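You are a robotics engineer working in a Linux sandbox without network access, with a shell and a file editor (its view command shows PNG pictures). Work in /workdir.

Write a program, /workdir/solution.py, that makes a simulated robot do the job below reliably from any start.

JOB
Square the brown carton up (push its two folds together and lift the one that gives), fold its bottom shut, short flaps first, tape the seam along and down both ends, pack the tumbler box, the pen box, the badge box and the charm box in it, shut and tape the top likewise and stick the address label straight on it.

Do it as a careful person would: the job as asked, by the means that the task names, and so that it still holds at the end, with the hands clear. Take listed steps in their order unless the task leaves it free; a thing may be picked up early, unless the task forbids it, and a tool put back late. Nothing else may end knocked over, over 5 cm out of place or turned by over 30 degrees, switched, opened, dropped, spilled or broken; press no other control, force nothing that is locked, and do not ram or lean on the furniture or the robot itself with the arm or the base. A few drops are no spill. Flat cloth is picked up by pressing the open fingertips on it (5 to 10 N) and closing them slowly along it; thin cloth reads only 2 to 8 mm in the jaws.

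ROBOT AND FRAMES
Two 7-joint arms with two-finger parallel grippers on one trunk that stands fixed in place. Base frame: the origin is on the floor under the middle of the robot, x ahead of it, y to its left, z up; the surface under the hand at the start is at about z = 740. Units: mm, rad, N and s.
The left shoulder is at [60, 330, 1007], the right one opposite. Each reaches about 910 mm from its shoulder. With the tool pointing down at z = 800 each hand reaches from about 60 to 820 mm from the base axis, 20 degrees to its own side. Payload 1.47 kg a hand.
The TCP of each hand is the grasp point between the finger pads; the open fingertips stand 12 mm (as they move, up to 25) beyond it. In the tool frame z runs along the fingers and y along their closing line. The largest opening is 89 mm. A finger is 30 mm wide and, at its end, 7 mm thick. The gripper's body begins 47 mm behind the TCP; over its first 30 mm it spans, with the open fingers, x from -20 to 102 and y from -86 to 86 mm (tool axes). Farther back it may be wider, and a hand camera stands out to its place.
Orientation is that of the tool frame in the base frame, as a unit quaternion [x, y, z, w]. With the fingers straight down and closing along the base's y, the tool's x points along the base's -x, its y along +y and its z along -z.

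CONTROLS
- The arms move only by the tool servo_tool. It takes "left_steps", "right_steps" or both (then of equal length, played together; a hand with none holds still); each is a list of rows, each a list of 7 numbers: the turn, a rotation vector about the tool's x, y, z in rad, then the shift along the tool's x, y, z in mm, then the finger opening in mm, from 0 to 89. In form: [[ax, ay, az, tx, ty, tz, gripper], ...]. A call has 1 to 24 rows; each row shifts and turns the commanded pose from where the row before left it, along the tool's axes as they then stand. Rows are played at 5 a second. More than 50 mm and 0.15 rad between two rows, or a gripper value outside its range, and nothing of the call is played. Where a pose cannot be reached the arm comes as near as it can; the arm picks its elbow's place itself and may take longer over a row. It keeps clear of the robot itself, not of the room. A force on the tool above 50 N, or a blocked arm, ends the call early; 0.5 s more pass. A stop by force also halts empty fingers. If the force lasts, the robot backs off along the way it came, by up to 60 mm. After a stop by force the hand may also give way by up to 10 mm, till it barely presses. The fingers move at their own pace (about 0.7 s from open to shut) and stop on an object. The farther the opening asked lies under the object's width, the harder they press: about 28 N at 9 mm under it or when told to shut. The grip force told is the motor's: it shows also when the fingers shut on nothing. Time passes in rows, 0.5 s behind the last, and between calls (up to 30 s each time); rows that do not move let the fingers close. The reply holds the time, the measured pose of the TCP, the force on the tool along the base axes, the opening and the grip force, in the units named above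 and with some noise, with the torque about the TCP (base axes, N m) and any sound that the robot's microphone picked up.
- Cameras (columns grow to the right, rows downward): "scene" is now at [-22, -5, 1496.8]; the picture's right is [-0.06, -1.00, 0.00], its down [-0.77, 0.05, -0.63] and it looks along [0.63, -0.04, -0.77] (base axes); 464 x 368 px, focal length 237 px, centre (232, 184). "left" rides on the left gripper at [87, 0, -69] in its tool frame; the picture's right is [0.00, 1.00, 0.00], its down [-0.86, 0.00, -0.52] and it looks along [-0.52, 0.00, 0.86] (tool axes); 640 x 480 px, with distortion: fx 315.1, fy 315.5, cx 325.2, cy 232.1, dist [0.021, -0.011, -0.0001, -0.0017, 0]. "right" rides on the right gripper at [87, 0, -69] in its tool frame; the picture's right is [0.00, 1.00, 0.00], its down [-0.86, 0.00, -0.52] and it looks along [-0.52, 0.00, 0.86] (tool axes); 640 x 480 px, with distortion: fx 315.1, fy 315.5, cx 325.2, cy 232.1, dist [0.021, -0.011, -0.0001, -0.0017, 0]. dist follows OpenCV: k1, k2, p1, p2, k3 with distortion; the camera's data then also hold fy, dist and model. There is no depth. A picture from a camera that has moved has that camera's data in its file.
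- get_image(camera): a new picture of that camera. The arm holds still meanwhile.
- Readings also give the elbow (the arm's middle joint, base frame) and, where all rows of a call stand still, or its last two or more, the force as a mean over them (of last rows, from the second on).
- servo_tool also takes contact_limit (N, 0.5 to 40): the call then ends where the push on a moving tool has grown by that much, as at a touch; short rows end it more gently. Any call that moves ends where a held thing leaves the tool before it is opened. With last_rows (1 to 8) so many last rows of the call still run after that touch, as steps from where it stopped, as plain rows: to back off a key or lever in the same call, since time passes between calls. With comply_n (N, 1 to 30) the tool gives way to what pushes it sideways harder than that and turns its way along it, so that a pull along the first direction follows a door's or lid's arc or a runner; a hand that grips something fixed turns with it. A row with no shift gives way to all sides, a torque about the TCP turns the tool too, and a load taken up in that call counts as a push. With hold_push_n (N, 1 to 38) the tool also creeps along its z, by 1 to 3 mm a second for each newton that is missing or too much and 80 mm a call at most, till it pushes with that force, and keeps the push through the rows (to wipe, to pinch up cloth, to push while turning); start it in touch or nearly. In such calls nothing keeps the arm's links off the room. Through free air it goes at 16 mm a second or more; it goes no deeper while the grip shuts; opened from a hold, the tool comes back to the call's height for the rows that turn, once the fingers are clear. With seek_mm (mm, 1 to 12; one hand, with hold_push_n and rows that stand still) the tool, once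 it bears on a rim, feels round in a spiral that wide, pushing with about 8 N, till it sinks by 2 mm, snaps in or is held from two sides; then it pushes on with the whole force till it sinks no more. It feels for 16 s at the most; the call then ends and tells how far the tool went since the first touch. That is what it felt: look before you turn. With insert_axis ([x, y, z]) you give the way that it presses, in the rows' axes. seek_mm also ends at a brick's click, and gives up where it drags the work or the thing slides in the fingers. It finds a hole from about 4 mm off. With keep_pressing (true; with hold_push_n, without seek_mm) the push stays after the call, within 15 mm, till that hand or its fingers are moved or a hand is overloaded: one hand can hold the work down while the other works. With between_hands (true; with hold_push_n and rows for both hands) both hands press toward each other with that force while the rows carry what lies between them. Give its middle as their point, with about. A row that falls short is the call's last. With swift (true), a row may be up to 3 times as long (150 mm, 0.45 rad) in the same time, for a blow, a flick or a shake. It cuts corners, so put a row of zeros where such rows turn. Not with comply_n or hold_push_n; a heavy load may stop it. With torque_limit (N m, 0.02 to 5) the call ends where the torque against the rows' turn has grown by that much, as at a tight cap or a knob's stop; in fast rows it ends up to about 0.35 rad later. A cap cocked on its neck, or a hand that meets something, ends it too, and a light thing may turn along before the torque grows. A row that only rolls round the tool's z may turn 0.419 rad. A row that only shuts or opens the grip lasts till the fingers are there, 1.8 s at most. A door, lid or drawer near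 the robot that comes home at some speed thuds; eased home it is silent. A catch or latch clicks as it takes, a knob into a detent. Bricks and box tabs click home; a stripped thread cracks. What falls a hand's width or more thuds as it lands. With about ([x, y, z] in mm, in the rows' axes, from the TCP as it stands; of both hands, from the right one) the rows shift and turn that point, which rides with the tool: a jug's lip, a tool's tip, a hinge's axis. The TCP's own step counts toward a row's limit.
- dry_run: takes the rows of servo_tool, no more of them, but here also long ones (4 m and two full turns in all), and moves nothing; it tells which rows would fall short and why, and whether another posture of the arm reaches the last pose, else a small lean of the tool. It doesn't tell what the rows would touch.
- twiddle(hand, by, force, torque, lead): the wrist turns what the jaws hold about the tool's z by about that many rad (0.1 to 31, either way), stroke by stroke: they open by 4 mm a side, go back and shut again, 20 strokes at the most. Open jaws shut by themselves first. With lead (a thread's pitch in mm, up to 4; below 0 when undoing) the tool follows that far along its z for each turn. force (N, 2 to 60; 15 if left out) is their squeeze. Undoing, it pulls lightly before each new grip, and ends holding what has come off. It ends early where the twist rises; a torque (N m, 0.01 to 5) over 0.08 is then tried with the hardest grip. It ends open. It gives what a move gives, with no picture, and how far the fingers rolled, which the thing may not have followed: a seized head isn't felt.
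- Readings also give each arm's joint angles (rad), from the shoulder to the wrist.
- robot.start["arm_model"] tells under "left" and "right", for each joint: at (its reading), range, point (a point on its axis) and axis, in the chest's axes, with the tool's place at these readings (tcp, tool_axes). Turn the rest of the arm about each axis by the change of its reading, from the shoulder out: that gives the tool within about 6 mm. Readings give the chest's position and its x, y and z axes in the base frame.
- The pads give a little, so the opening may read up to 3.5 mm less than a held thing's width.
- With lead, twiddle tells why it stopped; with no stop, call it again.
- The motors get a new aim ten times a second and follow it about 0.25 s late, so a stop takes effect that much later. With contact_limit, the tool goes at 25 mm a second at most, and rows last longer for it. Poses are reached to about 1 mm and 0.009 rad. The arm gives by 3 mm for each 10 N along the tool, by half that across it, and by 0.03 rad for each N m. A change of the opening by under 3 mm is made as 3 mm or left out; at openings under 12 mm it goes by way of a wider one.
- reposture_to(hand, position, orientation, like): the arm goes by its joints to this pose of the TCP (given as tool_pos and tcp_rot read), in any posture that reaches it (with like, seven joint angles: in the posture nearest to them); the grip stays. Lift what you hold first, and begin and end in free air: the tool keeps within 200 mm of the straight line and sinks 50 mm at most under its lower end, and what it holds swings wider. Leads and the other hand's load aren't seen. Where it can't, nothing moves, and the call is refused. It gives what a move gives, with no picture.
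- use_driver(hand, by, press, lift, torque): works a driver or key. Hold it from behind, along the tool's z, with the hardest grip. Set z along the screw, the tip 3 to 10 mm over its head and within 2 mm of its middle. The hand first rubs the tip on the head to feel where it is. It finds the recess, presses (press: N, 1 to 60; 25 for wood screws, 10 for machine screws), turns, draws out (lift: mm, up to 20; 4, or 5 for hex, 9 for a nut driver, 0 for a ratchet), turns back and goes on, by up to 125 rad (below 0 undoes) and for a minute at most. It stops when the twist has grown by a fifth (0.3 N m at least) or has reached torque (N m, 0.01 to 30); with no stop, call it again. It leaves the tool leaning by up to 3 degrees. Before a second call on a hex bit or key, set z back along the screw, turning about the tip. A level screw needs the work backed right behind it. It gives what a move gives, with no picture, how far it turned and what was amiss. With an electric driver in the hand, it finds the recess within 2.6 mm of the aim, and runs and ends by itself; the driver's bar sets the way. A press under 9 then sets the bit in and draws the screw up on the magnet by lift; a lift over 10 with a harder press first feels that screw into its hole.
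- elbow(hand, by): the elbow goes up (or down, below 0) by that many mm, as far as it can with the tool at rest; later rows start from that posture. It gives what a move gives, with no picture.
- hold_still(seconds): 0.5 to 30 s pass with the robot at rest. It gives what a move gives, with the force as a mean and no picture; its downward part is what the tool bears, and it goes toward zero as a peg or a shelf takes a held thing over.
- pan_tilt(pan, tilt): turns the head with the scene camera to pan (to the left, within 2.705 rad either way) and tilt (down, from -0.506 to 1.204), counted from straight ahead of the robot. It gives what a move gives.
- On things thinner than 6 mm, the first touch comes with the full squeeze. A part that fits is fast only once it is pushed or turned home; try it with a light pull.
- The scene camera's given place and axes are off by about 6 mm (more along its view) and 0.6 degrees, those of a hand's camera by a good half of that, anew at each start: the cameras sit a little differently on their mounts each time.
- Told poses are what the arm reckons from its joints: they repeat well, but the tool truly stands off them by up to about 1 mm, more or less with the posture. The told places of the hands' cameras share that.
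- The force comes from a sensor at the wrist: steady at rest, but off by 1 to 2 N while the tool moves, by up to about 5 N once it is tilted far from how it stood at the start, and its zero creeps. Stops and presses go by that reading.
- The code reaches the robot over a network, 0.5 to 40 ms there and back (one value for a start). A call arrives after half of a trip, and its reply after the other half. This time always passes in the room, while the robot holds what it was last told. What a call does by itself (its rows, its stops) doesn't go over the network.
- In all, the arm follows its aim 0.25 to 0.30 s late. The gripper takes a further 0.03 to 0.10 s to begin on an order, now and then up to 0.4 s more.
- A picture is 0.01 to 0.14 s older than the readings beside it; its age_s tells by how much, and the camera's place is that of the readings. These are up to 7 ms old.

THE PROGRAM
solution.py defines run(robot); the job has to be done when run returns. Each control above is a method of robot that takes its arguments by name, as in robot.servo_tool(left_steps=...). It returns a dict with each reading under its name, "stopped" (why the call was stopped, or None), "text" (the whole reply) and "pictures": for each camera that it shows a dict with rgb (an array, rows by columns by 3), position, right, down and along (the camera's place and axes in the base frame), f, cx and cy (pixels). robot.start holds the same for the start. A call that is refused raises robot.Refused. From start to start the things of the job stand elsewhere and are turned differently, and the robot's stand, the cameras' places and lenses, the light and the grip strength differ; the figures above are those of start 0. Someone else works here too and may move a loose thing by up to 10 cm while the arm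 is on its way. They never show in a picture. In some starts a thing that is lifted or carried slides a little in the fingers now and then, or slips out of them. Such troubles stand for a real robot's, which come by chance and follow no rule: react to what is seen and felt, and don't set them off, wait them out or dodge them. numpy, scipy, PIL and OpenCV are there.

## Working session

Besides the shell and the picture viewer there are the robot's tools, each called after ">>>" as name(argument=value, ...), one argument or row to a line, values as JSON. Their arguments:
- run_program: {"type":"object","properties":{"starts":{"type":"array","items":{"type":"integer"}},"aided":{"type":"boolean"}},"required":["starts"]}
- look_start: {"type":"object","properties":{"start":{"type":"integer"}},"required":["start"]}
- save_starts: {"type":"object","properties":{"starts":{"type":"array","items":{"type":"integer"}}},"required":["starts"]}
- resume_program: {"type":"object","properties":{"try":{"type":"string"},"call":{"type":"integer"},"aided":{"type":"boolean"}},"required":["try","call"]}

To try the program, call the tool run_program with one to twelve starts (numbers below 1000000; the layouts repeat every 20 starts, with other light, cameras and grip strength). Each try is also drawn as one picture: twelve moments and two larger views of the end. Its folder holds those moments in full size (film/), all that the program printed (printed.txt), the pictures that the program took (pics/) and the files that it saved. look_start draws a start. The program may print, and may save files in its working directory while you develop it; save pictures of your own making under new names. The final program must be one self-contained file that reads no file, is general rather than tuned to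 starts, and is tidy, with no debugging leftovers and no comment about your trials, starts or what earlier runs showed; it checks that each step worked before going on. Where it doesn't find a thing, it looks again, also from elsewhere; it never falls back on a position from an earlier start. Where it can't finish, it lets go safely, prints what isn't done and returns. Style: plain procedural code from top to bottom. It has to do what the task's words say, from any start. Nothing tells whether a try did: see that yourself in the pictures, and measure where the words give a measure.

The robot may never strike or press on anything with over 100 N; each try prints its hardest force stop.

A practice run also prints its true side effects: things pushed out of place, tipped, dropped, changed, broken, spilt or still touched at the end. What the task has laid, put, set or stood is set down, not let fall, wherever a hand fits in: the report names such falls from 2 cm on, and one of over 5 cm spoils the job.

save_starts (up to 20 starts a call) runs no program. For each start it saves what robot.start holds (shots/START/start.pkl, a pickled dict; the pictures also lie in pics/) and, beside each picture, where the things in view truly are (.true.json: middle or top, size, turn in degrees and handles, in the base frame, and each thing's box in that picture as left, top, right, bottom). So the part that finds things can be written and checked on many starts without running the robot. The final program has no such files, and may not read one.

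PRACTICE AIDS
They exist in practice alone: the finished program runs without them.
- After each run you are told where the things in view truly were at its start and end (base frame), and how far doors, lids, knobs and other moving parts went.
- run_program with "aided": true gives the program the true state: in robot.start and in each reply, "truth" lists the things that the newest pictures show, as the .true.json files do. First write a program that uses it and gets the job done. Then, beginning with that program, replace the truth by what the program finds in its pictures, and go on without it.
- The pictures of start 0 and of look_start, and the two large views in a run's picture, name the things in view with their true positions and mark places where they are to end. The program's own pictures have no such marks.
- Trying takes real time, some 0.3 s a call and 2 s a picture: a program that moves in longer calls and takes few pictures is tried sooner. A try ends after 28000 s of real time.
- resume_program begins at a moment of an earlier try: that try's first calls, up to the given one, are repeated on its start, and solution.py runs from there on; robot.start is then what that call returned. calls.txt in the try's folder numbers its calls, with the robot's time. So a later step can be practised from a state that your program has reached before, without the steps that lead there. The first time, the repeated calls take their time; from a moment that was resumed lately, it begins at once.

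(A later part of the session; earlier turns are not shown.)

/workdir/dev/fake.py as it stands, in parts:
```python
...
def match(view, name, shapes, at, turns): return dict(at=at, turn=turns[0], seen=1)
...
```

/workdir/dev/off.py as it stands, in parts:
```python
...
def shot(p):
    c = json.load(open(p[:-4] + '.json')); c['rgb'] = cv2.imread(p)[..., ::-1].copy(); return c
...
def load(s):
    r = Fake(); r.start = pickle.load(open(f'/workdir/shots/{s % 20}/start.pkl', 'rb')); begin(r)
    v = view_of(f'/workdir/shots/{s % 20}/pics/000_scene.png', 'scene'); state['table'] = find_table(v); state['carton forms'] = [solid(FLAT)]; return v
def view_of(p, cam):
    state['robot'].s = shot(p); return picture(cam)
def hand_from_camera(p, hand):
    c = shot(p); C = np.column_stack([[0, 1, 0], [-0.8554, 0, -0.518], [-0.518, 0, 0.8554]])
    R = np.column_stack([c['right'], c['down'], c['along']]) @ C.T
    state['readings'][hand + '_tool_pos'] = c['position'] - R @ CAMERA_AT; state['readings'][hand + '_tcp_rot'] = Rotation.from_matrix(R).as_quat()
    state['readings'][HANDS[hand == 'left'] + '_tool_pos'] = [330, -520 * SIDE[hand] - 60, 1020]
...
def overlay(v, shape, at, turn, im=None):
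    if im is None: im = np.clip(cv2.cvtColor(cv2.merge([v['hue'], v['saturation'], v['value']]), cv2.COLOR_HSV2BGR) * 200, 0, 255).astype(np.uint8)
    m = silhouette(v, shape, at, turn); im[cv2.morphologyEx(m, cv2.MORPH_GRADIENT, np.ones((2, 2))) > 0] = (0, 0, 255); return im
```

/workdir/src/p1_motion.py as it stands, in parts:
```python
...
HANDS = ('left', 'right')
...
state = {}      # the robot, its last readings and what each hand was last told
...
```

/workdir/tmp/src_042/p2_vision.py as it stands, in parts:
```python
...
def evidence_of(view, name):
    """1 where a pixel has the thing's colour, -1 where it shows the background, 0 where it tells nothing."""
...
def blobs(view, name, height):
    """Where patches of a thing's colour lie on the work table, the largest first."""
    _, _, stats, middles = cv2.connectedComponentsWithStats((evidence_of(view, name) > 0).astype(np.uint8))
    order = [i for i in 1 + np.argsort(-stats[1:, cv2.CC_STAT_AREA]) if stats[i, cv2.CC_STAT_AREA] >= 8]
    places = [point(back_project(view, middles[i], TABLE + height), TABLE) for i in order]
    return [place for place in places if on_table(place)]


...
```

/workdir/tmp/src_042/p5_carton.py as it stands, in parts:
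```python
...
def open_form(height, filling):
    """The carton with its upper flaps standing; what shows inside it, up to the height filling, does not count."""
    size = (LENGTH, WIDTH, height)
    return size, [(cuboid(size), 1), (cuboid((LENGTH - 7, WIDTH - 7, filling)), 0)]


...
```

```bash
cd /workdir; grep -v "hold_beside\|bear_down\|== tape_share" runs/043_start2/log.txt | cut -c1-170 | awk '!/^[0-9]+ roll/ || /w2[3-9]|w3/ || NR%3==0' | head -150
```

```text
245 == tape_seam 928.5
248 travel<park r [ 331 -582 1020] F[ 0.2 -0.2  0.2] w88.5  
248 == bridge_flaps 928.5
250 change_posture<change_posture l [ 331  461 1089] F[-0.1  0.6  0.9] w0.0  
254 change_posture<change_posture l [ 431 -136 1035] F[ 0.7 -0.3  1.7] w76.0  
254 POSTURE left [ 0.4 -1.3 -0.7  2.7 -0.7  1.3 -0.9] [ 0.5  0.1  0.4  2.   0.1  0.6 -0.2] 
255 ELBOW left [ 108.2  282.  1297. ] [ 108.2  282.  1297. ] [0.47, 0.06, 0.42, 1.98, 0.1, 0.6, -0.24]
260 bridge_flaps<tape_seam l [ 428 -131  949] F[-0.4  3.3 15.6] w78.8  
263 == take_gun
266 travel<look r [ 491 -510 1032] F[-0.3 -0.4  0.2] w88.5  
266 SPOT v01 gun [ 537.9 -527.1] -5.0 form 0 clear 
270 SWING right [ 0.1 -0.4 -0.5  2.3 -0.3  0.7  0.2] [-0.7 -0.4  0.   2.5  0.9  0.6  1.8] True
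271 travel<take_gun r [ 478 -538  913] F[0.2 0.2 0. ] w55.8  
271 SPOT v02 gun [ 532.1 -525.8] -4.2 form 0 UNCLEAR true [536.0, -523.0, 769.0] -5.0
274 take_gun<tape_seam r [ 478 -539  828] F[0.2 0.2 0.3] w55.8  
277 take_gun<tape_seam r [ 491 -539  773] F[-1.  -0.5 -0.1] w55.8  
278 set_jaws<take_gun r [ 491 -539  774] F[0.3 1.3 2.5] w21.8  
280 take_gun<tape_seam r [ 492 -540  823] F[-0.4  0.1 -4.3] w21.8 g26  
280 == poise_gun 928.5
283 poise_gun<tape_seam r [ 454 -566 1021] F[ 0.   0.  -4.1] w21.8 g26  
286 SWING right [-0.7 -0.4  0.   2.5  0.9  0.6  1.8] [ 1.4 -0.9 -1.5  1.6  0.2  1.3 -0.3] True
289 poise_gun<tape_seam r [ 554 -352 1189] F[ 0.  -0.1 -3.7] w21.8 g26  
290 ELBOW right [  49.2 -534.  1224. ] [ 104. -616. 1076.] [1.56, -1.42, -1.06, 1.89, -0.48, 1.12, 0.31]
291 == run_tape 928.5
295 run_tape<tape_seam r [ 635 -493  967] F[-0.2  0.  -3.3] w21.8 g26  
295 == roll -8
296 roll<run_tape r [ 621 -472  967] F[ 3.  -5.2 -3.2] w21.8 g26 : rip 
300 roll<run_tape r [ 619 -470  995] F[ 4.5 -8.3 -5. ] w22.2 g26 : rip 
301    -> roll -3.2
303 round_corner<run_tape r [ 612 -457 1040] F[ 3.6 -6.4 -4.7] w22.2 g26  
304 round_corner<run_tape r [ 611 -453 1046] F[ 1.  -3.4 -1.7] w21.8 g26 : rip 
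305 round_corner<run_tape r [ 611 -451 1049] F[ 0.2  0.1 -4. ] w21.8 g26  
309 run_tape<tape_seam r [ 568 -379 1114] F[-0.2 -0.3 -4.2] w21.8 g26  
309 == roll -2
312 roll<run_tape r [ 551 -351 1114] F[ 0.  -0.9  5.2] w21.8 g26 : rip 
318 roll<run_tape r [ 498 -261 1126] F[ 0.3 -1.1  7. ] w21.8 g26 : rip 
320    -> roll 0.3
329 == roll 0.26317008321862545
334 roll<run_tape r [ 437 -146 1129] F[ 1.  -0.9  7.6] w21.8 g26 : rip 
340 roll<run_tape r [ 368  -27 1104] F[0.  0.  5.9] w21.8 g26 : rip 
340    -> roll -2.7
345 round_corner<run_tape r [ 335   30 1058] F[-0.2 -0.2 -3.5] w21.8 g26  
350 run_tape<tape_seam r [312  72 992] F[ 0.2 -0.1 -4.8] w21.8 g26  
350 == roll -2
352 roll<run_tape r [316  60 993] F[-3.4  5.4 -3.8] w21.8 g26  
354 roll<run_tape r [318  57 993] F[-4.4  7.  -3.6] w21.8 g26  
357 roll<run_tape r [319  56 952] F[-4.5  7.2 -3.4] w22.2 g26 : rip 
358    -> roll 9.1
358 == lift_gun 928.5
359 back_off<lift_gun r [307  80 950] F[ 0.4 -0.6 -4.6] w22.2 g26  
362 back_off<lift_gun r [ 302   87 1088] F[ 0.2 -0.3 -4.4] w21.8 g26 : snap 
365 lift_gun<tape_seam r [ 554 -351 1189] F[ 0.1  0.1 -4.3] w21.8 g26  
365 == lay_gun_down
369 SWING right [ 1.3 -1.1 -0.9  2.2 -1.3  1.   0. ] [-0.7 -0.4  0.   2.5  0.9  0.6  1.8] True
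371 travel<lay_gun_down r [ 491 -540 1001] F[-0.2 -0.5 -4.3] w21.8 g26  
373 lay_gun_down<tape_seam r [ 492 -540  834] F[-0.1 -0.1 -3.8] w21.8 g26  
373 == lower right
376 lower<lay_gun_down r [ 492 -538  786] F[-0.1 -0.3 -4.1] w21.8 g26  
379 lower<lay_gun_down r [ 491 -539  774] F[-0.6 -0.1 -2.9] w21.8 g26  STOP stopped in row 11 (right hand): the force on the tool changed by as much as was asked; the com
379    -> lower 1.8
380 set_jaws<release r [ 492 -538  774] F[-0.2 -0.6 -0.2] w55.8 g0  
381 back_off<lay_gun_down r [ 478 -537  789] F[ 0.1 -0.3 -0.2] w55.8 g0  
383 back_off<lay_gun_down r [ 480 -538  950] F[-0.1 -0.2 -0.3] w55.8 g0  
385 back_off<tape_seam l [ 496  -88 1053] F[ 1.5 -0.7  1.4] w0.0  
386 back_off<tape_seam l [ 496  -88 1053] F[ 1.9 -0.7  1.7] w0.0  
386 == keep_gun_at_home
391 travel<look r [ 495 -507 1032] F[0.1 0.  0.1] w88.9 g0  
391 SPOT v03 gun [ 542.7 -529.7] -4.8 form 0 clear true [540.0, -526.0, 769.0] -5.0
391 == is_taped 928.5
396 travel<park l [ 331  460 1020] F[0.2 0.5 0.7] w0.0  
399 travel<look r [ 427 -220 1140] F[-0.1 -0.3  0.2] w88.9  
399 SPOT v04 carton [ 478.3 -209.2] 123.6 form 0 clear true [ 478.5 -209.5  876. ] 122.0 kbf=90 kw=90 fbf=90 ftf=1 lbf=90 ltf=-0 lw=90 rbf=90 rw=90
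399    -> tape_share 1.0
402 travel<look r [ 542 -462  967] F[ 0.1 -0.3  0.3] w88.9  
402    -> tape_share 1.0
406 travel<look l [414  46 966] F[ 2.1 -0.5  2.6] w88.9  
406    -> tape_share 1.0
406    -> is_taped True
407 == flip_carton
407 == turn_carton
409 change_posture<change_posture l [ 414   44 1027] F[ 2.2 -0.5  2.5] w88.9  
420 change_posture<change_posture l [381 -63 886] F[ 2.  -0.2  3.1] w44.9  
420 POSTURE left [-1.3  1.3  1.6  2.6 -0.3  0.3 -1.2] [-0.8 -0.3  1.7  2.4  2.6  0.4  0.7] 
425 travel<bring_both r [ 577 -355  886] F[ 0.5 -0.4  0.6] w45.2  
426 turn_carton<flip_carton l [386 -71 871] F[ 1.6 -0.6  2.9] w45.2 r [ 571 -347  871] F[ 0.4 -0.6  0.3] w45.2  
428 turn_carton<flip_carton l [394 -86 869] F[-12.9  13.7   8.4] w47.6 r [ 562 -336  872] F[ 12.9 -14.   -1. ] w46.8  
445 turn_carton<flip_carton l [395 -72 844] F[-5.2 10.7  2. ] w47.6 r [ 544 -330  848] F[  6.8 -11.7   0.1] w47.6  
447 turn_carton<flip_carton l [395 -71 831] F[0.  3.3 2.5] w46.0 r [ 544 -332  836] F[ 1.8 -4.3  0.2] w46.0  STOP stopped in row 8 (left hand): the force on the tool chan
449 release_carton<turn_carton l [387 -60 832] F[ 1.8 -0.3  2.5] w45.2 r [ 551 -342  836] F[-0.5 -0.2  0.7] w45.2  
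450 release_carton<turn_carton l [377 -41 831] F[ 1.9 -0.6  2.7] w45.2 r [ 561 -361  836] F[-0.1 -0.3  0.2] w45.2  
453 travel<park l [ 330  458 1021] F[-0.1 -0.1  0.7] w45.2  
458 travel<look r [ 421 -214 1140] F[-0.3 -0.7  0.2] w88.5  
458 SPOT v07 carton [ 465.3 -200.7] 122.9 form 0 UNCLEAR true [ 465.5 -203.   792. ] 122.0 kbf=90 ktf=1 kw=90 ftf=0 lbf=90 ltf=-0 lw=90 rtf=0 rw=90
459 travel<look r [ 416 -216 1140] F[-0.1 -0.5  0.2] w88.5  
459 SPOT v08 carton [ 464.8 -200.5] 122.4 form 0 UNCLEAR true [ 465.5 -203.   792. ] 122.0 kbf=90 ktf=1 kw=90 ftf=0 lbf=90 ltf=-0 lw=90 rtf=0 rw=90
461 travel<look r [ 445 -247 1140] F[-0.1 -0.9  0.6] w88.5  
461 SPOT v09 carton [ 464.5 -200.7] 122.2 form 0 UNCLEAR true [ 465.5 -203.   792. ] 122.0 kbf=90 ktf=1 kw=90 ftf=0 ltf=-0 lw=90 rbf=90 rtf=0 rw=90
465 travel<look r [ 420 -172 1140] F[-0.1 -0.3 -0.2] w88.5  
465 SPOT v10 carton [ 464.9 -200.1] 122.8 form 0 UNCLEAR true [ 465.5 -203.   792. ] 122.0 kbf=90 ktf=1 kw=90 ftf=0 lbf=90 ltf=-0 lw=90 rtf=0 rw=90
465 SPOT v11 carton [ 446.1 -179.6] 129.0 form 0 clear true [ 465.5 -203.   792. ] 122.0 kbf=90 ktf=1 kw=90 ftf=0 lbf=90 ltf=-0 lw=90 rtf=0 rw=90
468 travel<look r [ 398 -198 1139] F[-0.2 -0.7  0.2] w88.5  
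468 SPOT v12 carton [ 463.9 -200. ] 122.4 form 0 UNCLEAR true [ 465.5 -203.   792. ] 122.0 kbf=90 ktf=1 kw=90 ftf=0 lbf=90 ltf=-0 lw=90 rtf=0 rw=90
469 travel<look r [ 414 -216 1139] F[-0.4 -0.4  0.1] w88.5  
469 SPOT v13 carton [ 464.2 -199.5] 122.4 form 0 UNCLEAR true [ 465.5 -203.   792. ] 122.0 kbf=90 ktf=1 kw=90 ftf=0 lbf=90 ltf=-0 lw=90 rtf=0 rw=90
472 travel<look r [ 445 -247 1139] F[-0.5 -0.5  0.1] w88.5  
472 SPOT v14 carton [ 466.5 -203.7] 122.2 form 0 UNCLEAR true [ 465.5 -203.   792. ] 122.0 kbf=90 ktf=1 kw=90 ftf=0 ltf=-0 lw=90 rbf=90 rtf=0 rw=90
476 travel<look r [ 423 -175 1139] F[-0.3 -0.3  0. ] w88.5  
476 SPOT v15 carton [ 464.2 -200.4] 122.4 form 0 UNCLEAR true [ 465.5 -203.   792. ] 122.0 kbf=90 ktf=1 kw=90 ftf=0 lbf=90 ltf=-0 lw=90 rtf=0 rw=90
478 travel<look l [ 550  204 1141] F[0.3 0.5 1. ] w88.9  
478 SPOT v16 carton [ 626.1 -107.8] 125.9 form 0 UNCLEAR true [ 465.5 -203.   792. ] 122.0 ktf=1 kw=90 ftf=0 lbf=90 ltf=-0 lw=90 rtf=0 rw=90
482 travel<park l [ 332  458 1021] F[0.  0.1 0.8] w88.9  
484 travel<look r [ 578 -125 1139] F[ 0.  -0.4  0.4] w88.5  
484 SPOT v17 carton [ 474.1 -202.8] 121.2 form 0 UNCLEAR true [ 465.5 -203.   792. ] 122.0 ktf=1 kw=90 fbf=90 ftf=0 ltf=-0 lw=90 rtf=0 rw=90
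487 travel<look r [ 455 -250 1140] F[-0.2 -0.3  0.4] w88.5  
487 SPOT v18 carton [ 465.7 -200.6] 122.1 form 0 UNCLEAR true [ 465.5 -203.   792. ] 122.0 kbf=90 ktf=1 kw=90 ftf=0 ltf=-0 lw=90 rbf=90 rtf=0 rw=90
491 travel<look r [ 423 -173 1140] F[-0.2 -0.3  0.1] w88.5  
491 SPOT v19 carton [ 463.9 -200. ] 122.4 form 0 UNCLEAR true [ 465.5 -203.   792. ] 122.0 kbf=90 ktf=1 kw=90 ftf=0 lbf=90 ltf=-0 lw=90 rtf=0 rw=90
497 change_posture<change_posture l [ 302  216 1140] F[0.1 0.  0.9] w88.9  
497 POSTURE left [-1.1 -0.4  0.3  2.3 -2.7 -1.   1. ] [ 0.6 -1.  -0.1  2.4 -0.1  1.3  0.1] 
497 SPOT v20 carton [461.  -22.6] 177.0 form 0 UNCLEAR true [ 465.5 -203.   792. ] 122.0 kbf=90 ktf=1 kw=90 ftf=0 lbf=90 ltf=-0 lw=90 rtf=0 rw=90
501 travel<park r [ 331 -580 1019] F[ 0.  -0.3  0.6] w88.5  
503 travel<look l [ 421   13 1140] F[ 0.8 -0.2  1.4] w88.9  
503 SPOT v21 carton [ 484.1 -158. ] 31.0 form 0 UNCLEAR true [ 465.5 -203.   792. ] 122.0 ktf=1 kw=90 ftf=0 ltf=-0 lw=90 rtf=0 rw=90
508 travel<park l [ 329  459 1019] F[-0.2  0.5  0.8] w88.9  
511 travel<look r [ 469 -208 1140] F[-0.3 -0.6  0.5] w88.5  
511 SPOT v22 carton [ 466.3 -201.5] 122.2 form 0 UNCLEAR true [ 465.5 -203.   792. ] 122.0 kbf=90 ktf=1 kw=90 fbf=90 ftf=0 ltf=-0 lw=90 rtf=0 rw=90
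516 travel<look r [ 424 -174 1139] F[ 0.1 -0.6  0.5] w88.5  
516 SPOT v23 carton [ 464.3 -201. ] 122.6 form 0 UNCLEAR true [ 465.5 -203.   792. ] 122.0 kbf=90 ktf=1 kw=90 ftf=0 lbf=90 ltf=-0 lw=90 rtf=0 rw=90
518 travel<look r [ 552 -189 1140] F[-0.1 -0.6  0.7] w88.5  
518 SPOT v24 carton [ 468.  -196.4] 123.9 form 0 UNCLEAR true [ 465.5 -203.   792. ] 122.0 ktf=1 kw=90 fbf=90 ftf=0 ltf=-0 lw=90 rtf=0 rw=90
520 travel<look r [ 420 -212 1140] F[-0.1 -0.8  0.3] w88.5  
520 SPOT v25 carton [ 464.1 -200.7] 122.9 form 0 UNCLEAR true [ 465.5 -203.   792. ] 122.0 kbf=90 ktf=1 kw=90 ftf=0 lbf=90 ltf=-0 lw=90 rtf=0 rw=90
522 travel<look r [ 446 -248 1139] F[-0.5 -0.6  0.4] w88.5  
522 SPOT v26 carton [ 466. -203.] 122.8 form 0 UNCLEAR true [ 465.5 -203.   792. ] 122.0 kbf=90 ktf=1 kw=90 ftf=0 ltf=-0 lw=90 rbf=90 rtf=0 rw=90
526 travel<look r [ 424 -175 1139] F[-0.1 -0.6  0.1] w88.5  
526 SPOT v27 carton [ 464.6 -200.4] 122.4 form 0 UNCLEAR true [ 465.5 -203.   792. ] 122.0 kbf=90 ktf=1 kw=90 ftf=0 lbf=90 ltf=-0 lw=90 rtf=0 rw=90
528 travel<look r [ 306 -199 1139] F[ 0.1 -0.8  0.2] w88.5  
528 SPOT v28 carton [ 468.3 -202.5] 121.2 form 0 UNCLEAR true [ 465.5 -203.   792. ] 122.0 kbf=90 ktf=1 kw=90 ftf=0 lbf=90 ltf=-0 lw=90 rtf=0 rw=90
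531 travel<look r [ 419 -217 1140] F[-0.1 -0.6  0.1] w88.5  
531 SPOT v29 carton [ 464.9 -200.8] 122.6 form 0 UNCLEAR true [ 465.5 -203.   792. ] 122.0 kbf=90 ktf=1 kw=90 ftf=0 lbf=90 ltf=-0 lw=90 rtf=0 rw=90
534 travel<look r [ 446 -248 1140] F[-0.3 -0.5  0.4] w88.5  
534 SPOT v30 carton [ 465.8 -200.8] 123.0 form 0 UNCLEAR true [ 465.5 -203.   792. ] 122.0 kbf=90 ktf=1 kw=90 ftf=0 ltf=-0 lw=90 rbf=90 rtf=0 rw=90
537 travel<look r [ 424 -173 1139] F[ 0.4 -0.7  0.5] w88.5  
537 SPOT v31 carton [ 464.1 -199.9] -56.9 form 0 UNCLEAR true [ 465.5 -203.   792. ] 122.0 kbf=90 ktf=1 kw=90 ftf=0 lbf=90 ltf=-0 lw=90 rtf=0 rw=90
541 travel<look r [ 552 -527 1138] F[ 0.2 -0.5  0. ] w88.5  
541 SPOT v32 carton [ 455.9 -200.7] 126.6 form 0 UNCLEAR 
543 travel<look r [ 408 -215 1139] F[ 0.  -1.   0.7] w88.5  
543 SPOT v33 carton [ 463.  -199.3] 122.4 form 0 UNCLEAR true [ 465.5 -203.   792. ] 122.0 kbf=90 ktf=1 kw=90 ftf=0 lbf=90 ltf=-0 lw=90 rtf=0 rw=90
546 travel<look r [ 445 -246 1139] F[ 0.3 -0.6  0.7] w88.5  
546 SPOT v34 carton [ 465.6 -202.2] 123.2 form 0 UNCLEAR true [ 465.5 -203.   792. ] 122.0 kbf=90 ktf=1 kw=90 ftf=0 ltf=-0 lw=90 rbf=90 rtf=0 rw=90
```

```bash
cd /workdir/dev; grep "SPOT.*carton" ../runs/038_start14/log.txt | awk '$1>540' | cut -c1-100 | head -8; grep "SPOT.*carton" ../runs/038_start12/log.txt | awk '$1>780' | cut -c1-100 | head -4; cat > g2.py <<'EOF'
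exec(open('off.py').read())
def vw(p):
    c=shot(p); state['white'][c['camera']]=np.array(c['white']); hand_from_camera(p,c['camera']) if c['camera'] in HANDS else 0; return view_of(p,c['camera'])
load(2); ims=[]
for p in sys.argv[1:]:
    v=vw('../runs/%s.png'%p); row=[]
    for fill in (0,60):
        size,shape=open_form(188,fill); m=match(v,'carton',[shape],blobs(v,'carton',94)[0],range(0,180,45)); print(p,fill,m['at'],'%.1f seen %.2f'%(m['turn'],m['seen']),m['whole'])
    e=evidence_of(v,'carton'); ims.append(np.hstack([overlay(v,shape,m['at'],m['turn']),cv2.cvtColor((127+127*e).astype(np.uint8),cv2.COLOR_GRAY2BGR)]))
cv2.imwrite('../tmp/m.png',cv2.resize(np.vstack(ims),None,fx=0.7,fy=0.7))
EOF
```

```text
554 SPOT v29 carton [ 524.1 -192.5] -60.9 form 0 clear true [ 524.5 -195.   792. ] 119.0 kbf=90 ktf=
703 SPOT v41 carton [ 523.3 -192.7] 119.2 form 0 clear true [ 524.5 -195.5  792. ] 119.0 kbf=90 ktf=
827 SPOT v49 carton [ 523.7 -192.7] 119.2 form 0 UNCLEAR true [ 524.5 -195.5  792. ] 119.0 kbf=90 kt
828 SPOT v50 carton [ 523.  -192.9] -60.7 form 0 UNCLEAR true [ 524.5 -195.5  792. ] 119.0 kbf=90 kt
831 SPOT v51 carton [ 421.2 -111.1] 147.8 form 0 UNCLEAR true [ 524.5 -195.5  792. ] 119.0 kbf=90 kt
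834 SPOT v52 carton [ 527.2 -194.6] 120.2 form 0 UNCLEAR 
834 SPOT v53 carton [ 538.9 -181.7] 122.2 form 0 clear 
836 SPOT v54 carton [ 523.6 -192.7] 119.4 form 0 UNCLEAR true [ 524.5 -195.5  792. ] 119.0 kbf=90 kt
788 SPOT v53 carton [ 503.3 -229.1] 119.9 form 0 clear true [ 502.5 -229.5  792. ] 119.0 kbf=90 ktf=
966 SPOT v64 carton [ 502.1 -228.6] 119.1 form 0 UNCLEAR true [ 501.5 -230.   792. ] 119.0 kbf=90 kt
967 SPOT v65 carton [ 502.  -228.7] 118.8 form 0 UNCLEAR true [ 501.5 -230.   792. ] 119.0 kbf=90 kt
970 SPOT v66 carton [ 503.7 -230.3] 118.8 form 0 UNCLEAR true [ 501.5 -230.   792. ] 119.0 kbf=90 kt
```

```bash
cd /workdir; ls; wc -l src/*.py; cat dev/g2.py
```

```text
__pycache__
dev
pics
runs
shots
solution.py
src
start0
tmp
   80 src/d0_debug.py
  454 src/p1_motion.py
  143 src/p2_vision.py
  147 src/p3_find.py
  251 src/p4_boxes.py
  323 src/p5_carton.py
  254 src/p6_tape.py
   80 src/p7_label.py
   38 src/p8_run.py
   32 src/t1.py
   24 src/undefined.py
 1826 total
exec(open('off.py').read())
def vw(p):
    c=shot(p); state['white'][c['camera']]=np.array(c['white']); hand_from_camera(p,c['camera']) if c['camera'] in HANDS else 0; return view_of(p,c['camera'])
load(2); ims=[]
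for p in sys.argv[1:]:
    v=vw('../runs/%s.png'%p); row=[]
    for fill in (0,60):
        size,shape=open_form(188,fill); m=match(v,'carton',[shape],blobs(v,'carton',94)[0],range(0,180,45)); print(p,fill,m['at'],'%.1f seen %.2f'%(m['turn'],m['seen']),m['whole'])
    e=evidence_of(v,'carton'); ims.append(np.hstack([overlay(v,shape,m['at'],m['turn']),cv2.cvtColor((127+127*e).astype(np.uint8),cv2.COLOR_GRAY2BGR)]))
cv2.imwrite('../tmp/m.png',cv2.resize(np.vstack(ims),None,fx=0.7,fy=0.7))
```

```bash
cd /workdir; cat src/p1_motion.py src/p2_vision.py
```

```text
"""Makes up the order carton, packs it, tapes it and labels it.

Units are mm, N, s and degrees (joints in rad). A pose is (place of the TCP, tool axes, finger opening).
A step that cannot be finished raises RuntimeError with the reason.
"""
import itertools

import cv2
import numpy as np
from scipy.spatial.transform import Rotation

X, Y, Z = np.eye(3)
HANDS = ('left', 'right')
SIDE = {'left': 1, 'right': -1}
TABLE = 740
EASY_POSTURE = np.array([0.6, -0.3, -0.4, 2.0, -0.2, 1.3, 0.0])
PARTS = {'gun': [((-88, -16), (135, 24, 48)), ((35, 10), (100, 100, 60)), ((110, -35), (100, 50, 60))],
         'label block': [((0, 0), (58, 96, 90)), ((0, 0), (117, 78, 92)), ((0, 0), (76, 116, 12))]}

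state = {}      # the robot, its last readings and what each hand was last told
things = {}     # name -> upright block on the table: place 'at', heading 'turn' and 'size'


# ---------------------------------------------------------------- geometry

def sin(angle):
    return np.sin(np.radians(angle))


def cos(angle):
    return np.cos(np.radians(angle))


def unit(vector):
    return np.asarray(vector, float) / np.linalg.norm(vector)


def heading(angle):
    return np.array([cos(angle), sin(angle), 0.0])


def bearing(vector):
    return np.degrees(np.arctan2(vector[1], vector[0]))


def wrap(angle, period=360):
    return (angle + period / 2) % period - period / 2


def spin(axis, angle):
    return Rotation.from_rotvec(unit(axis) * np.radians(angle)).as_matrix()


def frame(along, camera_side):
    """Tool axes with the fingers along one direction and the camera toward another."""
    z = unit(along)
    x = unit(camera_side - z * (camera_side @ z))
    return np.column_stack([x, np.cross(z, x), z])


def point(place, height):
    return np.array([place[0], place[1], height], float)


def block(place, turn, size):
    return {'at': point(place, TABLE), 'turn': turn, 'size': np.array(size, float)}


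def finger_length(opening):
    """How far the fingertips stand beyond the TCP."""
    return np.interp(opening, [0, 30, 45, 60, 75, 89], [25, 24.3, 23, 21, 17.5, 12])


def tips_at(place, axes, opening):
    return place - finger_length(opening) * axes[:, 2], axes, opening


def tips_on(place, normal, axes, opening):
    """The pose in which the fingertips, their middle over a place, just touch a face with that normal."""
    stand_off = 15 * abs(normal @ axes[:, 0]) + (7 + opening / 2) * abs(normal @ axes[:, 1])
    return tips_at(place + stand_off * normal, axes, opening)


def shifted(pose, by):
    return (pose[0] + by, *pose[1:])


def opened(pose, opening):
    return pose[0], pose[1], opening


def between(start, goal, count):
    turn = Rotation.from_matrix(start[1].T @ goal[1]).as_rotvec()
    return [(start[0] + (goal[0] - start[0]) * k / count,
             start[1] @ Rotation.from_rotvec(turn * k / count).as_matrix(), goal[2]) for k in range(1, count + 1)]


def apart(one, other):
    """Distance and angle between two poses."""
    return np.linalg.norm(one[0] - other[0]), np.degrees(Rotation.from_matrix(one[1].T @ other[1]).magnitude())


def rows_needed(start, goal, step, twist):
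    distance, angle = apart(start, goal)
    return int(max(distance / step, angle / twist)) + 1


def filled_in(path):
    poses = [path[0]]
    for start, goal in zip(path, path[1:]):
        poses += between(start, goal, rows_needed(start, goal, 40, 8))
    return poses


# ---------------------------------------------------------------- room to move

def hand_points(opening, load=()):
    """Points on the skin of the hand and of what it carries, in tool axes."""
    tip, half = finger_length(opening), opening / 2
    parts = [((-15, 15), (half, half + 8), (tip - 22, tip)), ((-15, 15), (half, half + 16), (tip - 42, tip - 22)),
             ((-15, 15), (0, half + 42), (-47, -33)), ((-30, 30), (0, 52), (-150, -47)),
             ((30, 105), (0, 16), (-95, -62)), ((-58, -30), (0, 25), (-115, -80)), ((-40, 40), (0, 40), (-285, -150))]
    points = []
    for part in parts:
        ticks = [np.linspace(low, high, int((high - low) / 28) + 2) for low, high in part]
        points.append(np.stack(np.meshgrid(*ticks), -1).reshape(-1, 3))
    points = np.vstack(points)
    return np.vstack([points, points * [1, -1, 1], np.reshape(load, (-1, 3))])


def gaps(points, blocks):
    """The distance of each point from the nearest block, below 0 inside."""
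    nearest = np.full(points.shape[:-1], 999.0)
    for thing in blocks:
        along, offset = heading(thing['turn']), points - thing['at']
        outside = np.stack([abs(offset @ along) - thing['size'][0] / 2,
                            abs(offset @ np.cross(Z, along)) - thing['size'][1] / 2, offset[..., 2] - thing['size'][2]])
        nearest = np.minimum(nearest, np.linalg.norm(np.maximum(outside, 0), axis=0) + np.minimum(outside.max(0), 0))
    return nearest


def parts_of(name, thing):
    return [block(thing['at'] + spin(Z, thing['turn']) @ point(middle, 0), thing['turn'], size)
            for middle, size in PARTS.get(name, [((0, 0), thing['size'])])]


def others(*names):
    return state['fixtures'] + [part for name, thing in things.items() if name not in names for part in parts_of(name, thing)]


def swept(poses, load=()):
    return np.vstack([place + hand_points(opening, load) @ axes.T for place, axes, opening in poses])


def points_of(thing):
    """Points all through a block."""
    ticks = [np.linspace(-side / 2, side / 2, int(side / 25) + 2) for side in thing['size']]
    local = np.stack(np.meshgrid(*ticks), -1).reshape(-1, 3) + thing['size'][2] / 2 * Z
    return thing['at'] + local @ spin(Z, thing['turn']).T


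def clearance(poses, blocks, load=()):
    return gaps(swept(poses, load), blocks).min()


# ---------------------------------------------------------------- the arms' joints

def arm_chain(hand, postures):
    """Tool place, tool axes, joint places and joint axes for each row of joint angles."""
    model = state['model'][hand]
    axes, origin = np.tile(np.eye(3), (len(postures), 1, 1)), np.tile(state['chest'], (len(postures), 1))
    places, directions = [], []
    for axis, place, angle in zip(model['axis'], model['point'], (postures - model['at']).T[:, :, None, None]):
        places.append(axes @ place + origin)
        directions.append(axes @ axis)
        skew = np.cross(np.eye(3), unit(axis))
        axes = axes @ (np.eye(3) + np.sin(angle) * skew + (1 - np.cos(angle)) * (skew @ skew))
        origin = places[-1] - axes @ place
    return axes @ model['tcp'] + origin, axes @ model['tool_axes'].T, np.stack(places, 1), np.stack(directions, 1)


def solve_arm(hand, pose, postures, rounds):
    """Draws each posture to the pose by the least change; gives the postures, their misses and joint places."""
    limits = state['model'][hand]['range']
    for _ in range(rounds):
        place, axes, joints, directions = arm_chain(hand, postures)
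        error = np.c_[(pose[0] - place) / 300, np.cross(axes, pose[1], axisa=1, axisb=0).sum(1) / 2]
        jacobian = np.concatenate([np.cross(directions, place[:, None] - joints) / 300, directions], 2)
        normal = jacobian.transpose(0, 2, 1) @ jacobian + 1e-3 * np.eye(6)
        change = (jacobian @ np.linalg.solve(normal, error[..., None]))[..., 0]
        change *= np.minimum(1, 0.4 / (1e-9 + abs(change).max(1)))[:, None]
        postures = np.clip(postures + change, *limits.T)
    place, axes, joints, _ = arm_chain(hand, postures)
    return postures, np.linalg.norm(pose[0] - place, axis=1) + 100 * np.linalg.norm(axes - pose[1], axis=(1, 2)), joints


def ease(hand, postures, path):
    """How well the arm follows a path from each posture: about its least margin to a joint limit, in rad."""
    low, high = state['model'][hand]['range'].T
    score = np.full(len(postures), 0.5)
    for pose in filled_in(path):
        after, miss, joints = solve_arm(hand, pose, postures, 3)
        forearm = np.linspace(joints[:, 3], joints[:, 5], 5)
        score = np.min([score, np.minimum(after - low, high - after).min(1) - np.maximum(0, miss - 2) / 10,
                        0.9 - abs(after - postures).max(1), (joints[:, 3, 2] - 880) / 300,
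                        (gaps(forearm, others()).min(0) - 50) / 100], axis=0)
        postures = after
    return score


def postures_for(hand, path, count=120):
    """Postures at the start of a path, each with its ease."""
    seeds = np.random.default_rng(0).uniform(-1, 1, (count, 7)) * [1.2, 0.8, 1.2, 0.6, 2.8, 1.5, 2.8]
    postures, miss, _ = solve_arm(hand, path[0], EASY_POSTURE + seeds, 30)
    postures = postures[miss < 2]
    return postures, ease(hand, postures, path) if len(postures) else np.zeros(0)


def reachable(hand, path, margin=0.15):
    if any(stretch(hand, pose) > 730 for pose in path):
        return False
    return max(postures_for(hand, path, 60)[1], default=0) > margin


def shoulder(hand):
    return state['chest'] + state['model'][hand]['point'][0]


def stretch(hand, pose):
    """The distance of the wrist from the shoulder."""
    return np.linalg.norm(pose[0] - 247 * pose[1][:, 2] - shoulder(hand))


# ---------------------------------------------------------------- readings and moves

def note(reply):
    state['readings'].update(reply)
    return reply


def reading(hand, name):
    return np.array(state['readings'][hand + '_' + name], float)


def measured(hand):
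    return reading(hand, 'tool_pos'), Rotation.from_quat(reading(hand, 'tcp_rot')).as_matrix(), state['aim'][hand][2]


def aim(hand):
    return state['aim'][hand]


def force(hand):
    return reading(hand, 'contact_force')


def wait(seconds):
    note(state['robot'].hold_still(seconds=seconds))


def begin(robot):
    state.update(robot=robot, readings=dict(robot.start), chest=np.array(robot.start['chest position'], float),
                 aim={hand: (None, None, 89) for hand in HANDS}, load={hand: () for hand in HANDS}, sounds=[], fixtures=[],
                 camera_error={hand: np.zeros(3) for hand in HANDS},
                 white={camera: white_of(shot) for camera, shot in robot.start['pictures'].items()})
    things.clear()
    state['model'] = {hand: {key: np.array(value, float) for key, value in robot.start['arm_model'][hand].items()}
                      for hand in HANDS}
    state['aim'] = {hand: measured(hand) for hand in HANDS}


def rows_of(poses):
    return [np.r_[Rotation.from_matrix(a[1].T @ b[1]).as_rotvec(), a[1].T @ (b[0] - a[0]), b[2]].tolist()
            for a, b in zip(poses, poses[1:])]


def move(paths, step=40, twist=7.5, **limits):
    """Takes one hand or both through their lists of poses. Gives why it was stopped, or None."""
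    poses = {hand: [aim(hand)] for hand in paths}
    for goals in zip(*paths.values()):
        count = max(rows_needed(poses[hand][-1], goal, step, twist) for hand, goal in zip(paths, goals))
        for hand, goal in zip(paths, goals):
            poses[hand] += between(poses[hand][-1], goal, count)
    for first in range(0, min(map(len, poses.values())) - 1, 24):
        rows = {}
        for hand in paths:
            part = poses[hand][first:first + 25]
            rows[hand + '_steps'] = rows_of(part)
            state['aim'][hand] = part[-1]
        reply = note(state['robot'].servo_tool(**rows, **limits))
        state['sounds'].append(reply['text'].partition('heard')[2])
        if reply['stopped']:
            state['aim'] = {hand: measured(hand) for hand in HANDS}
            return reply['stopped']
        for hand in paths:
            distance, angle = apart(aim(hand), measured(hand))
            if max(distance, 2 * angle) > 10 + 3 * np.linalg.norm(force(hand)):
                state['aim'][hand] = measured(hand)
                return 'the %s arm fell short' % hand
    return None


def go(hand, *path, **options):
    return move({hand: path}, **options)


def insist(stopped):
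    if stopped:
        raise RuntimeError('a move was stopped: ' + stopped)


def both(pose_of, *stages, **options):
    """Moves both hands through the same stages; pose_of(hand, *stage) is a hand's pose at a stage."""
    return move({hand: [pose_of(hand, *stage) for stage in stages] for hand in HANDS}, **options)


def bear_down(hand, pose, newtons):
    """Presses down at a pose with that force; gives how far above the pose the hand stays."""
    depth = 0
    for _ in range(7):
        go(hand, shifted(pose, -depth * Z), step=8)
        missing = newtons - force(hand)[2]
        if abs(missing) < 2:
            break
        depth += np.clip(0.6 * missing, -7, 7)
    return measured(hand)[0][2] - pose[0][2]


def back_off(hand, *path):
    """A move away from a touch; the first call may end where the touch ends."""
    if go(hand, path[0], step=15):
        go(hand, path[0], step=15)
    return go(hand, *path)


def set_jaws(hand, opening):
    if go(hand, opened(aim(hand), opening)):
        go(hand, opened(aim(hand), opening))


def raised(hand, pose, height):
    """The pose lifted to a height, and drawn toward the shoulder as far as the arm's length demands."""
    pose = shifted(pose, max(0, height - pose[0][2]) * Z)
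    for _ in range(40):
        if stretch(hand, pose) > 670:
            pose = shifted(pose, 10 * unit(point(shoulder(hand) - pose[0] + 247 * pose[1][:, 2], 0)))
    return pose


def way_over(hand, start, goal):
    """The lowest way from one pose to another that keeps the hand and its load off everything."""
    load = state['load'][hand]
    room = min(25, clearance([start, goal], others(), load) - 2)
    way = [start, goal]
    for height in range(880, 1240, 50):
        if clearance(filled_in(way), others(), load) >= room:
            break
        way = [start, raised(hand, start, height), opened(raised(hand, goal, height), goal[2]), goal]
    return way


def swing_room(hand, posture):
    """The hand's least clearance while the joints turn evenly to a posture."""
    places, axes, _, _ = arm_chain(hand, np.linspace(reading(hand, 'joint angles'), posture, 16))
    return clearance([(place, axis, 89) for place, axis in zip(places, axes)], others(), state['load'][hand])


def swing(hand, posture, halvings=2):
    """Turns the joints evenly to a posture, in halves where the robot refuses the whole swing."""
    place, axes, _, _ = arm_chain(hand, posture[None])
    try:
        note(state['robot'].reposture_to(hand=hand, position=place[0].tolist(), like=posture.tolist(),
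                                         orientation=Rotation.from_matrix(axes[0]).as_quat().tolist()))
    except state['robot'].Refused:
        halfway = (reading(hand, 'joint angles') + posture) / 2
        return halvings > 0 and swing(hand, halfway, halvings - 1) and swing(hand, posture, halvings - 1)
    state['aim'][hand] = measured(hand)
    return True


def swing_like(hand, pose, posture):
    """Turns the arm by its joints to a pose or above it, in about the given posture, if there is room for that."""
    goals = [solve_arm(hand, shifted(pose, height * Z), posture[None], 30)[0][0] for height in (0, 100, 200)]
    return any(swing_room(hand, goal) > 25 and swing(hand, goal) for goal in goals)


def swing_to(hand, path, tried):
    """Turns the arm by its joints to the start of a path, into a posture not yet tried that can follow the rest."""
    room = min(35, swing_room(hand, reading(hand, 'joint angles')) - 3)
    postures, scores = postures_for(hand, path)
    costs = (0.03 * abs(postures - reading(hand, 'joint angles')).sum(1) + 0.05 * abs(postures - EASY_POSTURE)[:, :4].sum(1)
             - scores)
    refused = []
    for posture in [postures[index] for index in np.argsort(costs) if scores[index] > 0.05]:
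        if any(abs(posture - other).max() < 0.5 for other in tried + refused) or swing_room(hand, posture) < room:
            continue
        if swing(hand, posture):
            tried.append(posture)
            return True
        refused.append(posture)
        if len(refused) > 3:
            break
    return False


def change_posture(hand, path, tried):
    """High above the table, swings the arm into a posture from which it can follow the path, and goes to its start."""
    reach_of_load = np.linalg.norm(np.reshape(state['load'][hand], (-1, 3)), axis=1).max(initial=0)
    height = TABLE + 100 + max(170, things['carton']['size'][2] if 'carton' in things else 0, reach_of_load)
    if aim(hand)[0][2] < height - 30:
        go(hand, raised(hand, aim(hand), height))
    home = (np.array([380, 400 * SIDE[hand], height]), *path[0][1:])
    places = [home, path[0]] if reach_of_load else [path[0], home]
    for toward in (0, 90, -90):
        for entry in [raised(hand, pose, height + more) for more in (0, 150) for pose in places]:
            way = way_over(hand, entry, path[0])
            if swing_to(hand, way + path[1:], tried):
                return go(hand, *way)
        swing_to(hand, [(home[0] + 130 * Z, frame(X - Z, heading(toward)), 89)], [])
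    return go(hand, *way_over(hand, aim(hand), path[0]))


def travel(hand, *path):
    """Brings the hand through free air to the first pose of a path, in a posture that can follow the rest.

    Gives why it was stopped, or None.
    """
    path, stopped = list(path), 'short'
    way = way_over(hand, aim(hand), path[0])
    here = reading(hand, 'joint angles')[None]
    if ease(hand, here, way + path[1:])[0] > 0.12:
        stopped = go(hand, *way[1:])
        if not stopped and ease(hand, reading(hand, 'joint angles')[None], path)[0] < 0.08:
            stopped = 'short'
    tried = []
    for _ in range(2):
        if stopped and 'short' in stopped:
            stopped = change_posture(hand, path, tried)
    return stopped


def set_elbow(hand, height):
    note(state['robot'].elbow(hand=hand, by=float(np.clip(height - reading(hand, 'elbow')[2], -300, 300))))


def bring_both(pose_of, *stages):
    for hand in HANDS:
        insist(travel(hand, *[pose_of(hand, *stage) for stage in stages]))


def park(hand):
    """Takes the hand to its own side, out of the other's way and out of the head camera's view."""
    place = np.array([330, 520 * SIDE[hand] - 60, 1020.0])
    travel(hand, (place, frame(-Z + 0.4 * X, heading(-60 * SIDE[hand])), aim(hand)[2]))


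# ---------------------------------------------------------------- pictures

# Hue, hue tolerance and least and most saturation, after white balance.
COLOURS = {'carton': (32, 9, 0.27, 0.57), 'tape': (30, 9, 0.6, 0.9), 'gun': (217, 14, 0.3, 1),
           'tumbler box': (179, 14, 0.3, 1), 'pen box': (334, 20, 0.16, 0.7), 'badge box': (50, 8, 0.42, 1),
           'charm box': (267, 18, 0.2, 1)}
CAMERA_AT = np.array([87, 0, -69])


def white_of(shot):
    """The colour of the table and the arms, the brightest large things in a picture."""
    pixels = shot['rgb'].reshape(-1, 3).astype(float)
    weakest = pixels.min(1)
    low, high = np.percentile(weakest, [75, 95])
    return np.median(pixels[(weakest >= low) & (weakest <= high)], 0)


def picture(camera):
    shot = state['robot'].get_image(camera=camera)['pictures'][camera]
    lens = np.array([[shot['f'], 0, shot['cx']], [0, shot.get('fy', shot['f']), shot['cy']], [0, 0, 1]])
    rgb = cv2.undistort(shot['rgb'], lens, np.array(shot.get('dist', np.zeros(5)), float))
    rgb = cv2.GaussianBlur((rgb / state['white'][camera]).astype(np.float32), (0, 0), 0.7)
    hue, saturation, value = cv2.split(cv2.cvtColor(rgb, cv2.COLOR_RGB2HSV))
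    error = measured(camera)[1] @ state['camera_error'][camera] if camera in HANDS else 0
    return {'place': np.array(shot['position'], float) - error, 'hue': hue, 'saturation': saturation, 'value': value,
            'matrix': lens @ np.array([shot['right'], shot['down'], shot['along']], float)}


def project(view, points):
    image = (np.asarray(points, float) - view['place']) @ view['matrix'].T
    return image[..., :2] / np.maximum(image[..., 2:], 20)


def back_project(view, pixel, height):
    ray = np.linalg.solve(view['matrix'], [*pixel, 1])
    return view['place'] + ray * (height - view['place'][2]) / ray[2]


def sample(view, image, points):
    """The values of an image where these points show in it; 0 outside."""
    pixels = project(view, points).astype(np.float32).reshape(-1, np.shape(points)[-2], 2)
    return cv2.remap(image.astype(np.float32), pixels, None, cv2.INTER_LINEAR).reshape(np.shape(points)[:-1])


def coloured(view, name):
    hue, tolerance, least, most = COLOURS[name]
    return ((abs(wrap(view['hue'] - hue)) < tolerance) & (view['saturation'] > least) & (view['saturation'] < most)
            & (view['value'] > 0.14))


def plain(view):
    return (view['saturation'] < 0.13) & (view['value'] > 0.42)


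def evidence_of(view, name):
    """1 where a pixel has the thing's colour, -1 where it shows the background, 0 where it tells nothing."""
    lettering = np.ones((view['value'].shape[1] // 100 | 1,) * 2, np.uint8)
    if name == 'label block':
        dark = (view['value'] < 0.42) & (view['saturation'] < 0.35)
        member = cv2.morphologyEx(dark.astype(np.uint8), cv2.MORPH_OPEN, lettering) > 0
        for hand in HANDS:
            skin = swept([measured(hand)])
            skin = skin[(skin - view['place']) @ view['matrix'][2] > 40]
            member &= silhouette(view, [(skin, 1)], 0, 0) == 0 if len(skin) else True
        background = view['value'] > 0.42
    elif name == 'label':
        member, background = plain(view), coloured(view, 'carton') | coloured(view, 'tape')
    else:
        member = cv2.morphologyEx(coloured(view, name).astype(np.uint8), cv2.MORPH_CLOSE, lettering) > 0
        background = plain(view) | coloured(view, 'carton')
    return member.astype(np.float32) - (background & ~member)


def cuboid(size, middle=(0, 0), foot=0):
    return np.array([[middle[0] + i * size[0] / 2, middle[1] + j * size[1] / 2, foot + k * size[2]]
                     for i in (-1, 1) for j in (-1, 1) for k in (0, 1)])


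def silhouette(view, shape, at, turn):
    """A shape is a list of convex parts, each (corners, shade); shade 0 hides what was drawn before."""
    canvas = np.zeros(view['value'].shape, np.uint8)
    axes = np.array([heading(turn), heading(turn + 90), Z])
    for corners, shade in shape:
        pixels = np.clip(project(view, at + corners @ axes), -3000, 3000)
        cv2.fillConvexPoly(canvas, cv2.convexHull((16 * pixels).round().astype(np.int32)), shade, shift=4)
    return canvas


def fit(view, evidence, shape, at, turn, first=16, last=0.5):
    """Slides and turns a shape till it covers the most evidence; gives that sum, the place and the heading."""
    lever = np.linalg.norm(np.vstack([corners for corners, _ in shape])[:, :2], axis=1).max()
    moves = [(i, j, k) for i in (0, -1, 1) for j in (0, -1, 1) for k in (0, -1, 1)]
    step = first
    while True:
        tries = [(at + step * (i * heading(turn) + j * heading(turn + 90)), turn + np.degrees(k * step / lever))
                 for i, j, k in moves]
        masks = [silhouette(view, shape, *placing) for placing in tries]
        sums = [cv2.mean(evidence, mask)[0] * cv2.countNonZero(mask) for mask in masks]
        best = int(np.argmax(sums))
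        at, turn = tries[best]
        if best == 0 and step <= last:
            return sums[0], at, turn
        step /= 1 if best else 2


def match(view, name, shapes, at, turns):
    """The best fit among shapes and headings near a place. Its 'seen' is the share of it that shows as it should."""
    evidence = evidence_of(view, name)
    soft = cv2.GaussianBlur(evidence, (0, 0), evidence.shape[1] / 450)
    rough = [(*fit(view, soft, shape, at, turn, last=4), index) for index, shape in enumerate(shapes) for turn in turns]
    _, at, turn, index = max(rough, key=lambda result: result[0])
    total, at, turn = fit(view, soft, shapes[index], at, turn, first=4)
    inside = evidence[silhouette(view, shapes[index], at, turn) > 0]
    pixels = project(view, at + shapes[index][0][0] @ [heading(turn), heading(turn + 90), Z])
    whole = ((pixels > -8) & (pixels < np.array(evidence.shape[::-1]) + 8)).all()
    return {'at': at, 'turn': turn, 'shape': index, 'sum': total, 'whole': whole, 'seen': inside.mean() if inside.size else 0}


def blobs(view, name, height):
    """Where patches of a thing's colour lie on the work table, the largest first."""
    _, _, stats, middles = cv2.connectedComponentsWithStats((evidence_of(view, name) > 0).astype(np.uint8))
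    order = [i for i in 1 + np.argsort(-stats[1:, cv2.CC_STAT_AREA]) if stats[i, cv2.CC_STAT_AREA] >= 8]
    places = [point(back_project(view, middles[i], TABLE + height), TABLE) for i in order]
    return [place for place in places if on_table(place)]


def on_table(place, margin=0):
    near, left = state['table']
    return near + margin < place[0] < near + 680 - margin and left - 1250 + margin < place[1] < left - margin


def find_table(view):
    """The x of the work table's near edge and the y of its left edge."""
    xs, ys = np.arange(120, 800, 4.0), np.arange(-300, 700, 4.0)
    grid = np.stack([*np.meshgrid(xs, ys, indexing='ij'), np.full((len(xs), len(ys)), TABLE)], -1)
    top = cv2.morphologyEx((sample(view, plain(view), grid) > 0.5).astype(np.uint8), cv2.MORPH_OPEN, np.ones((3, 3)))
    _, labels, stats, _ = cv2.connectedComponentsWithStats(top)
    top = labels == 1 + np.argmax(stats[1:, cv2.CC_STAT_AREA])
    near = np.percentile([xs[column.argmax()] for column in top[:, (ys > -150) & (ys < 280)].T if column.any()], 30)
    left = np.median([ys[::-1][row.argmax()] for row in top[(xs > near + 20) & (xs < near + 300), ::-1] if row.any()])
    return near, left
```

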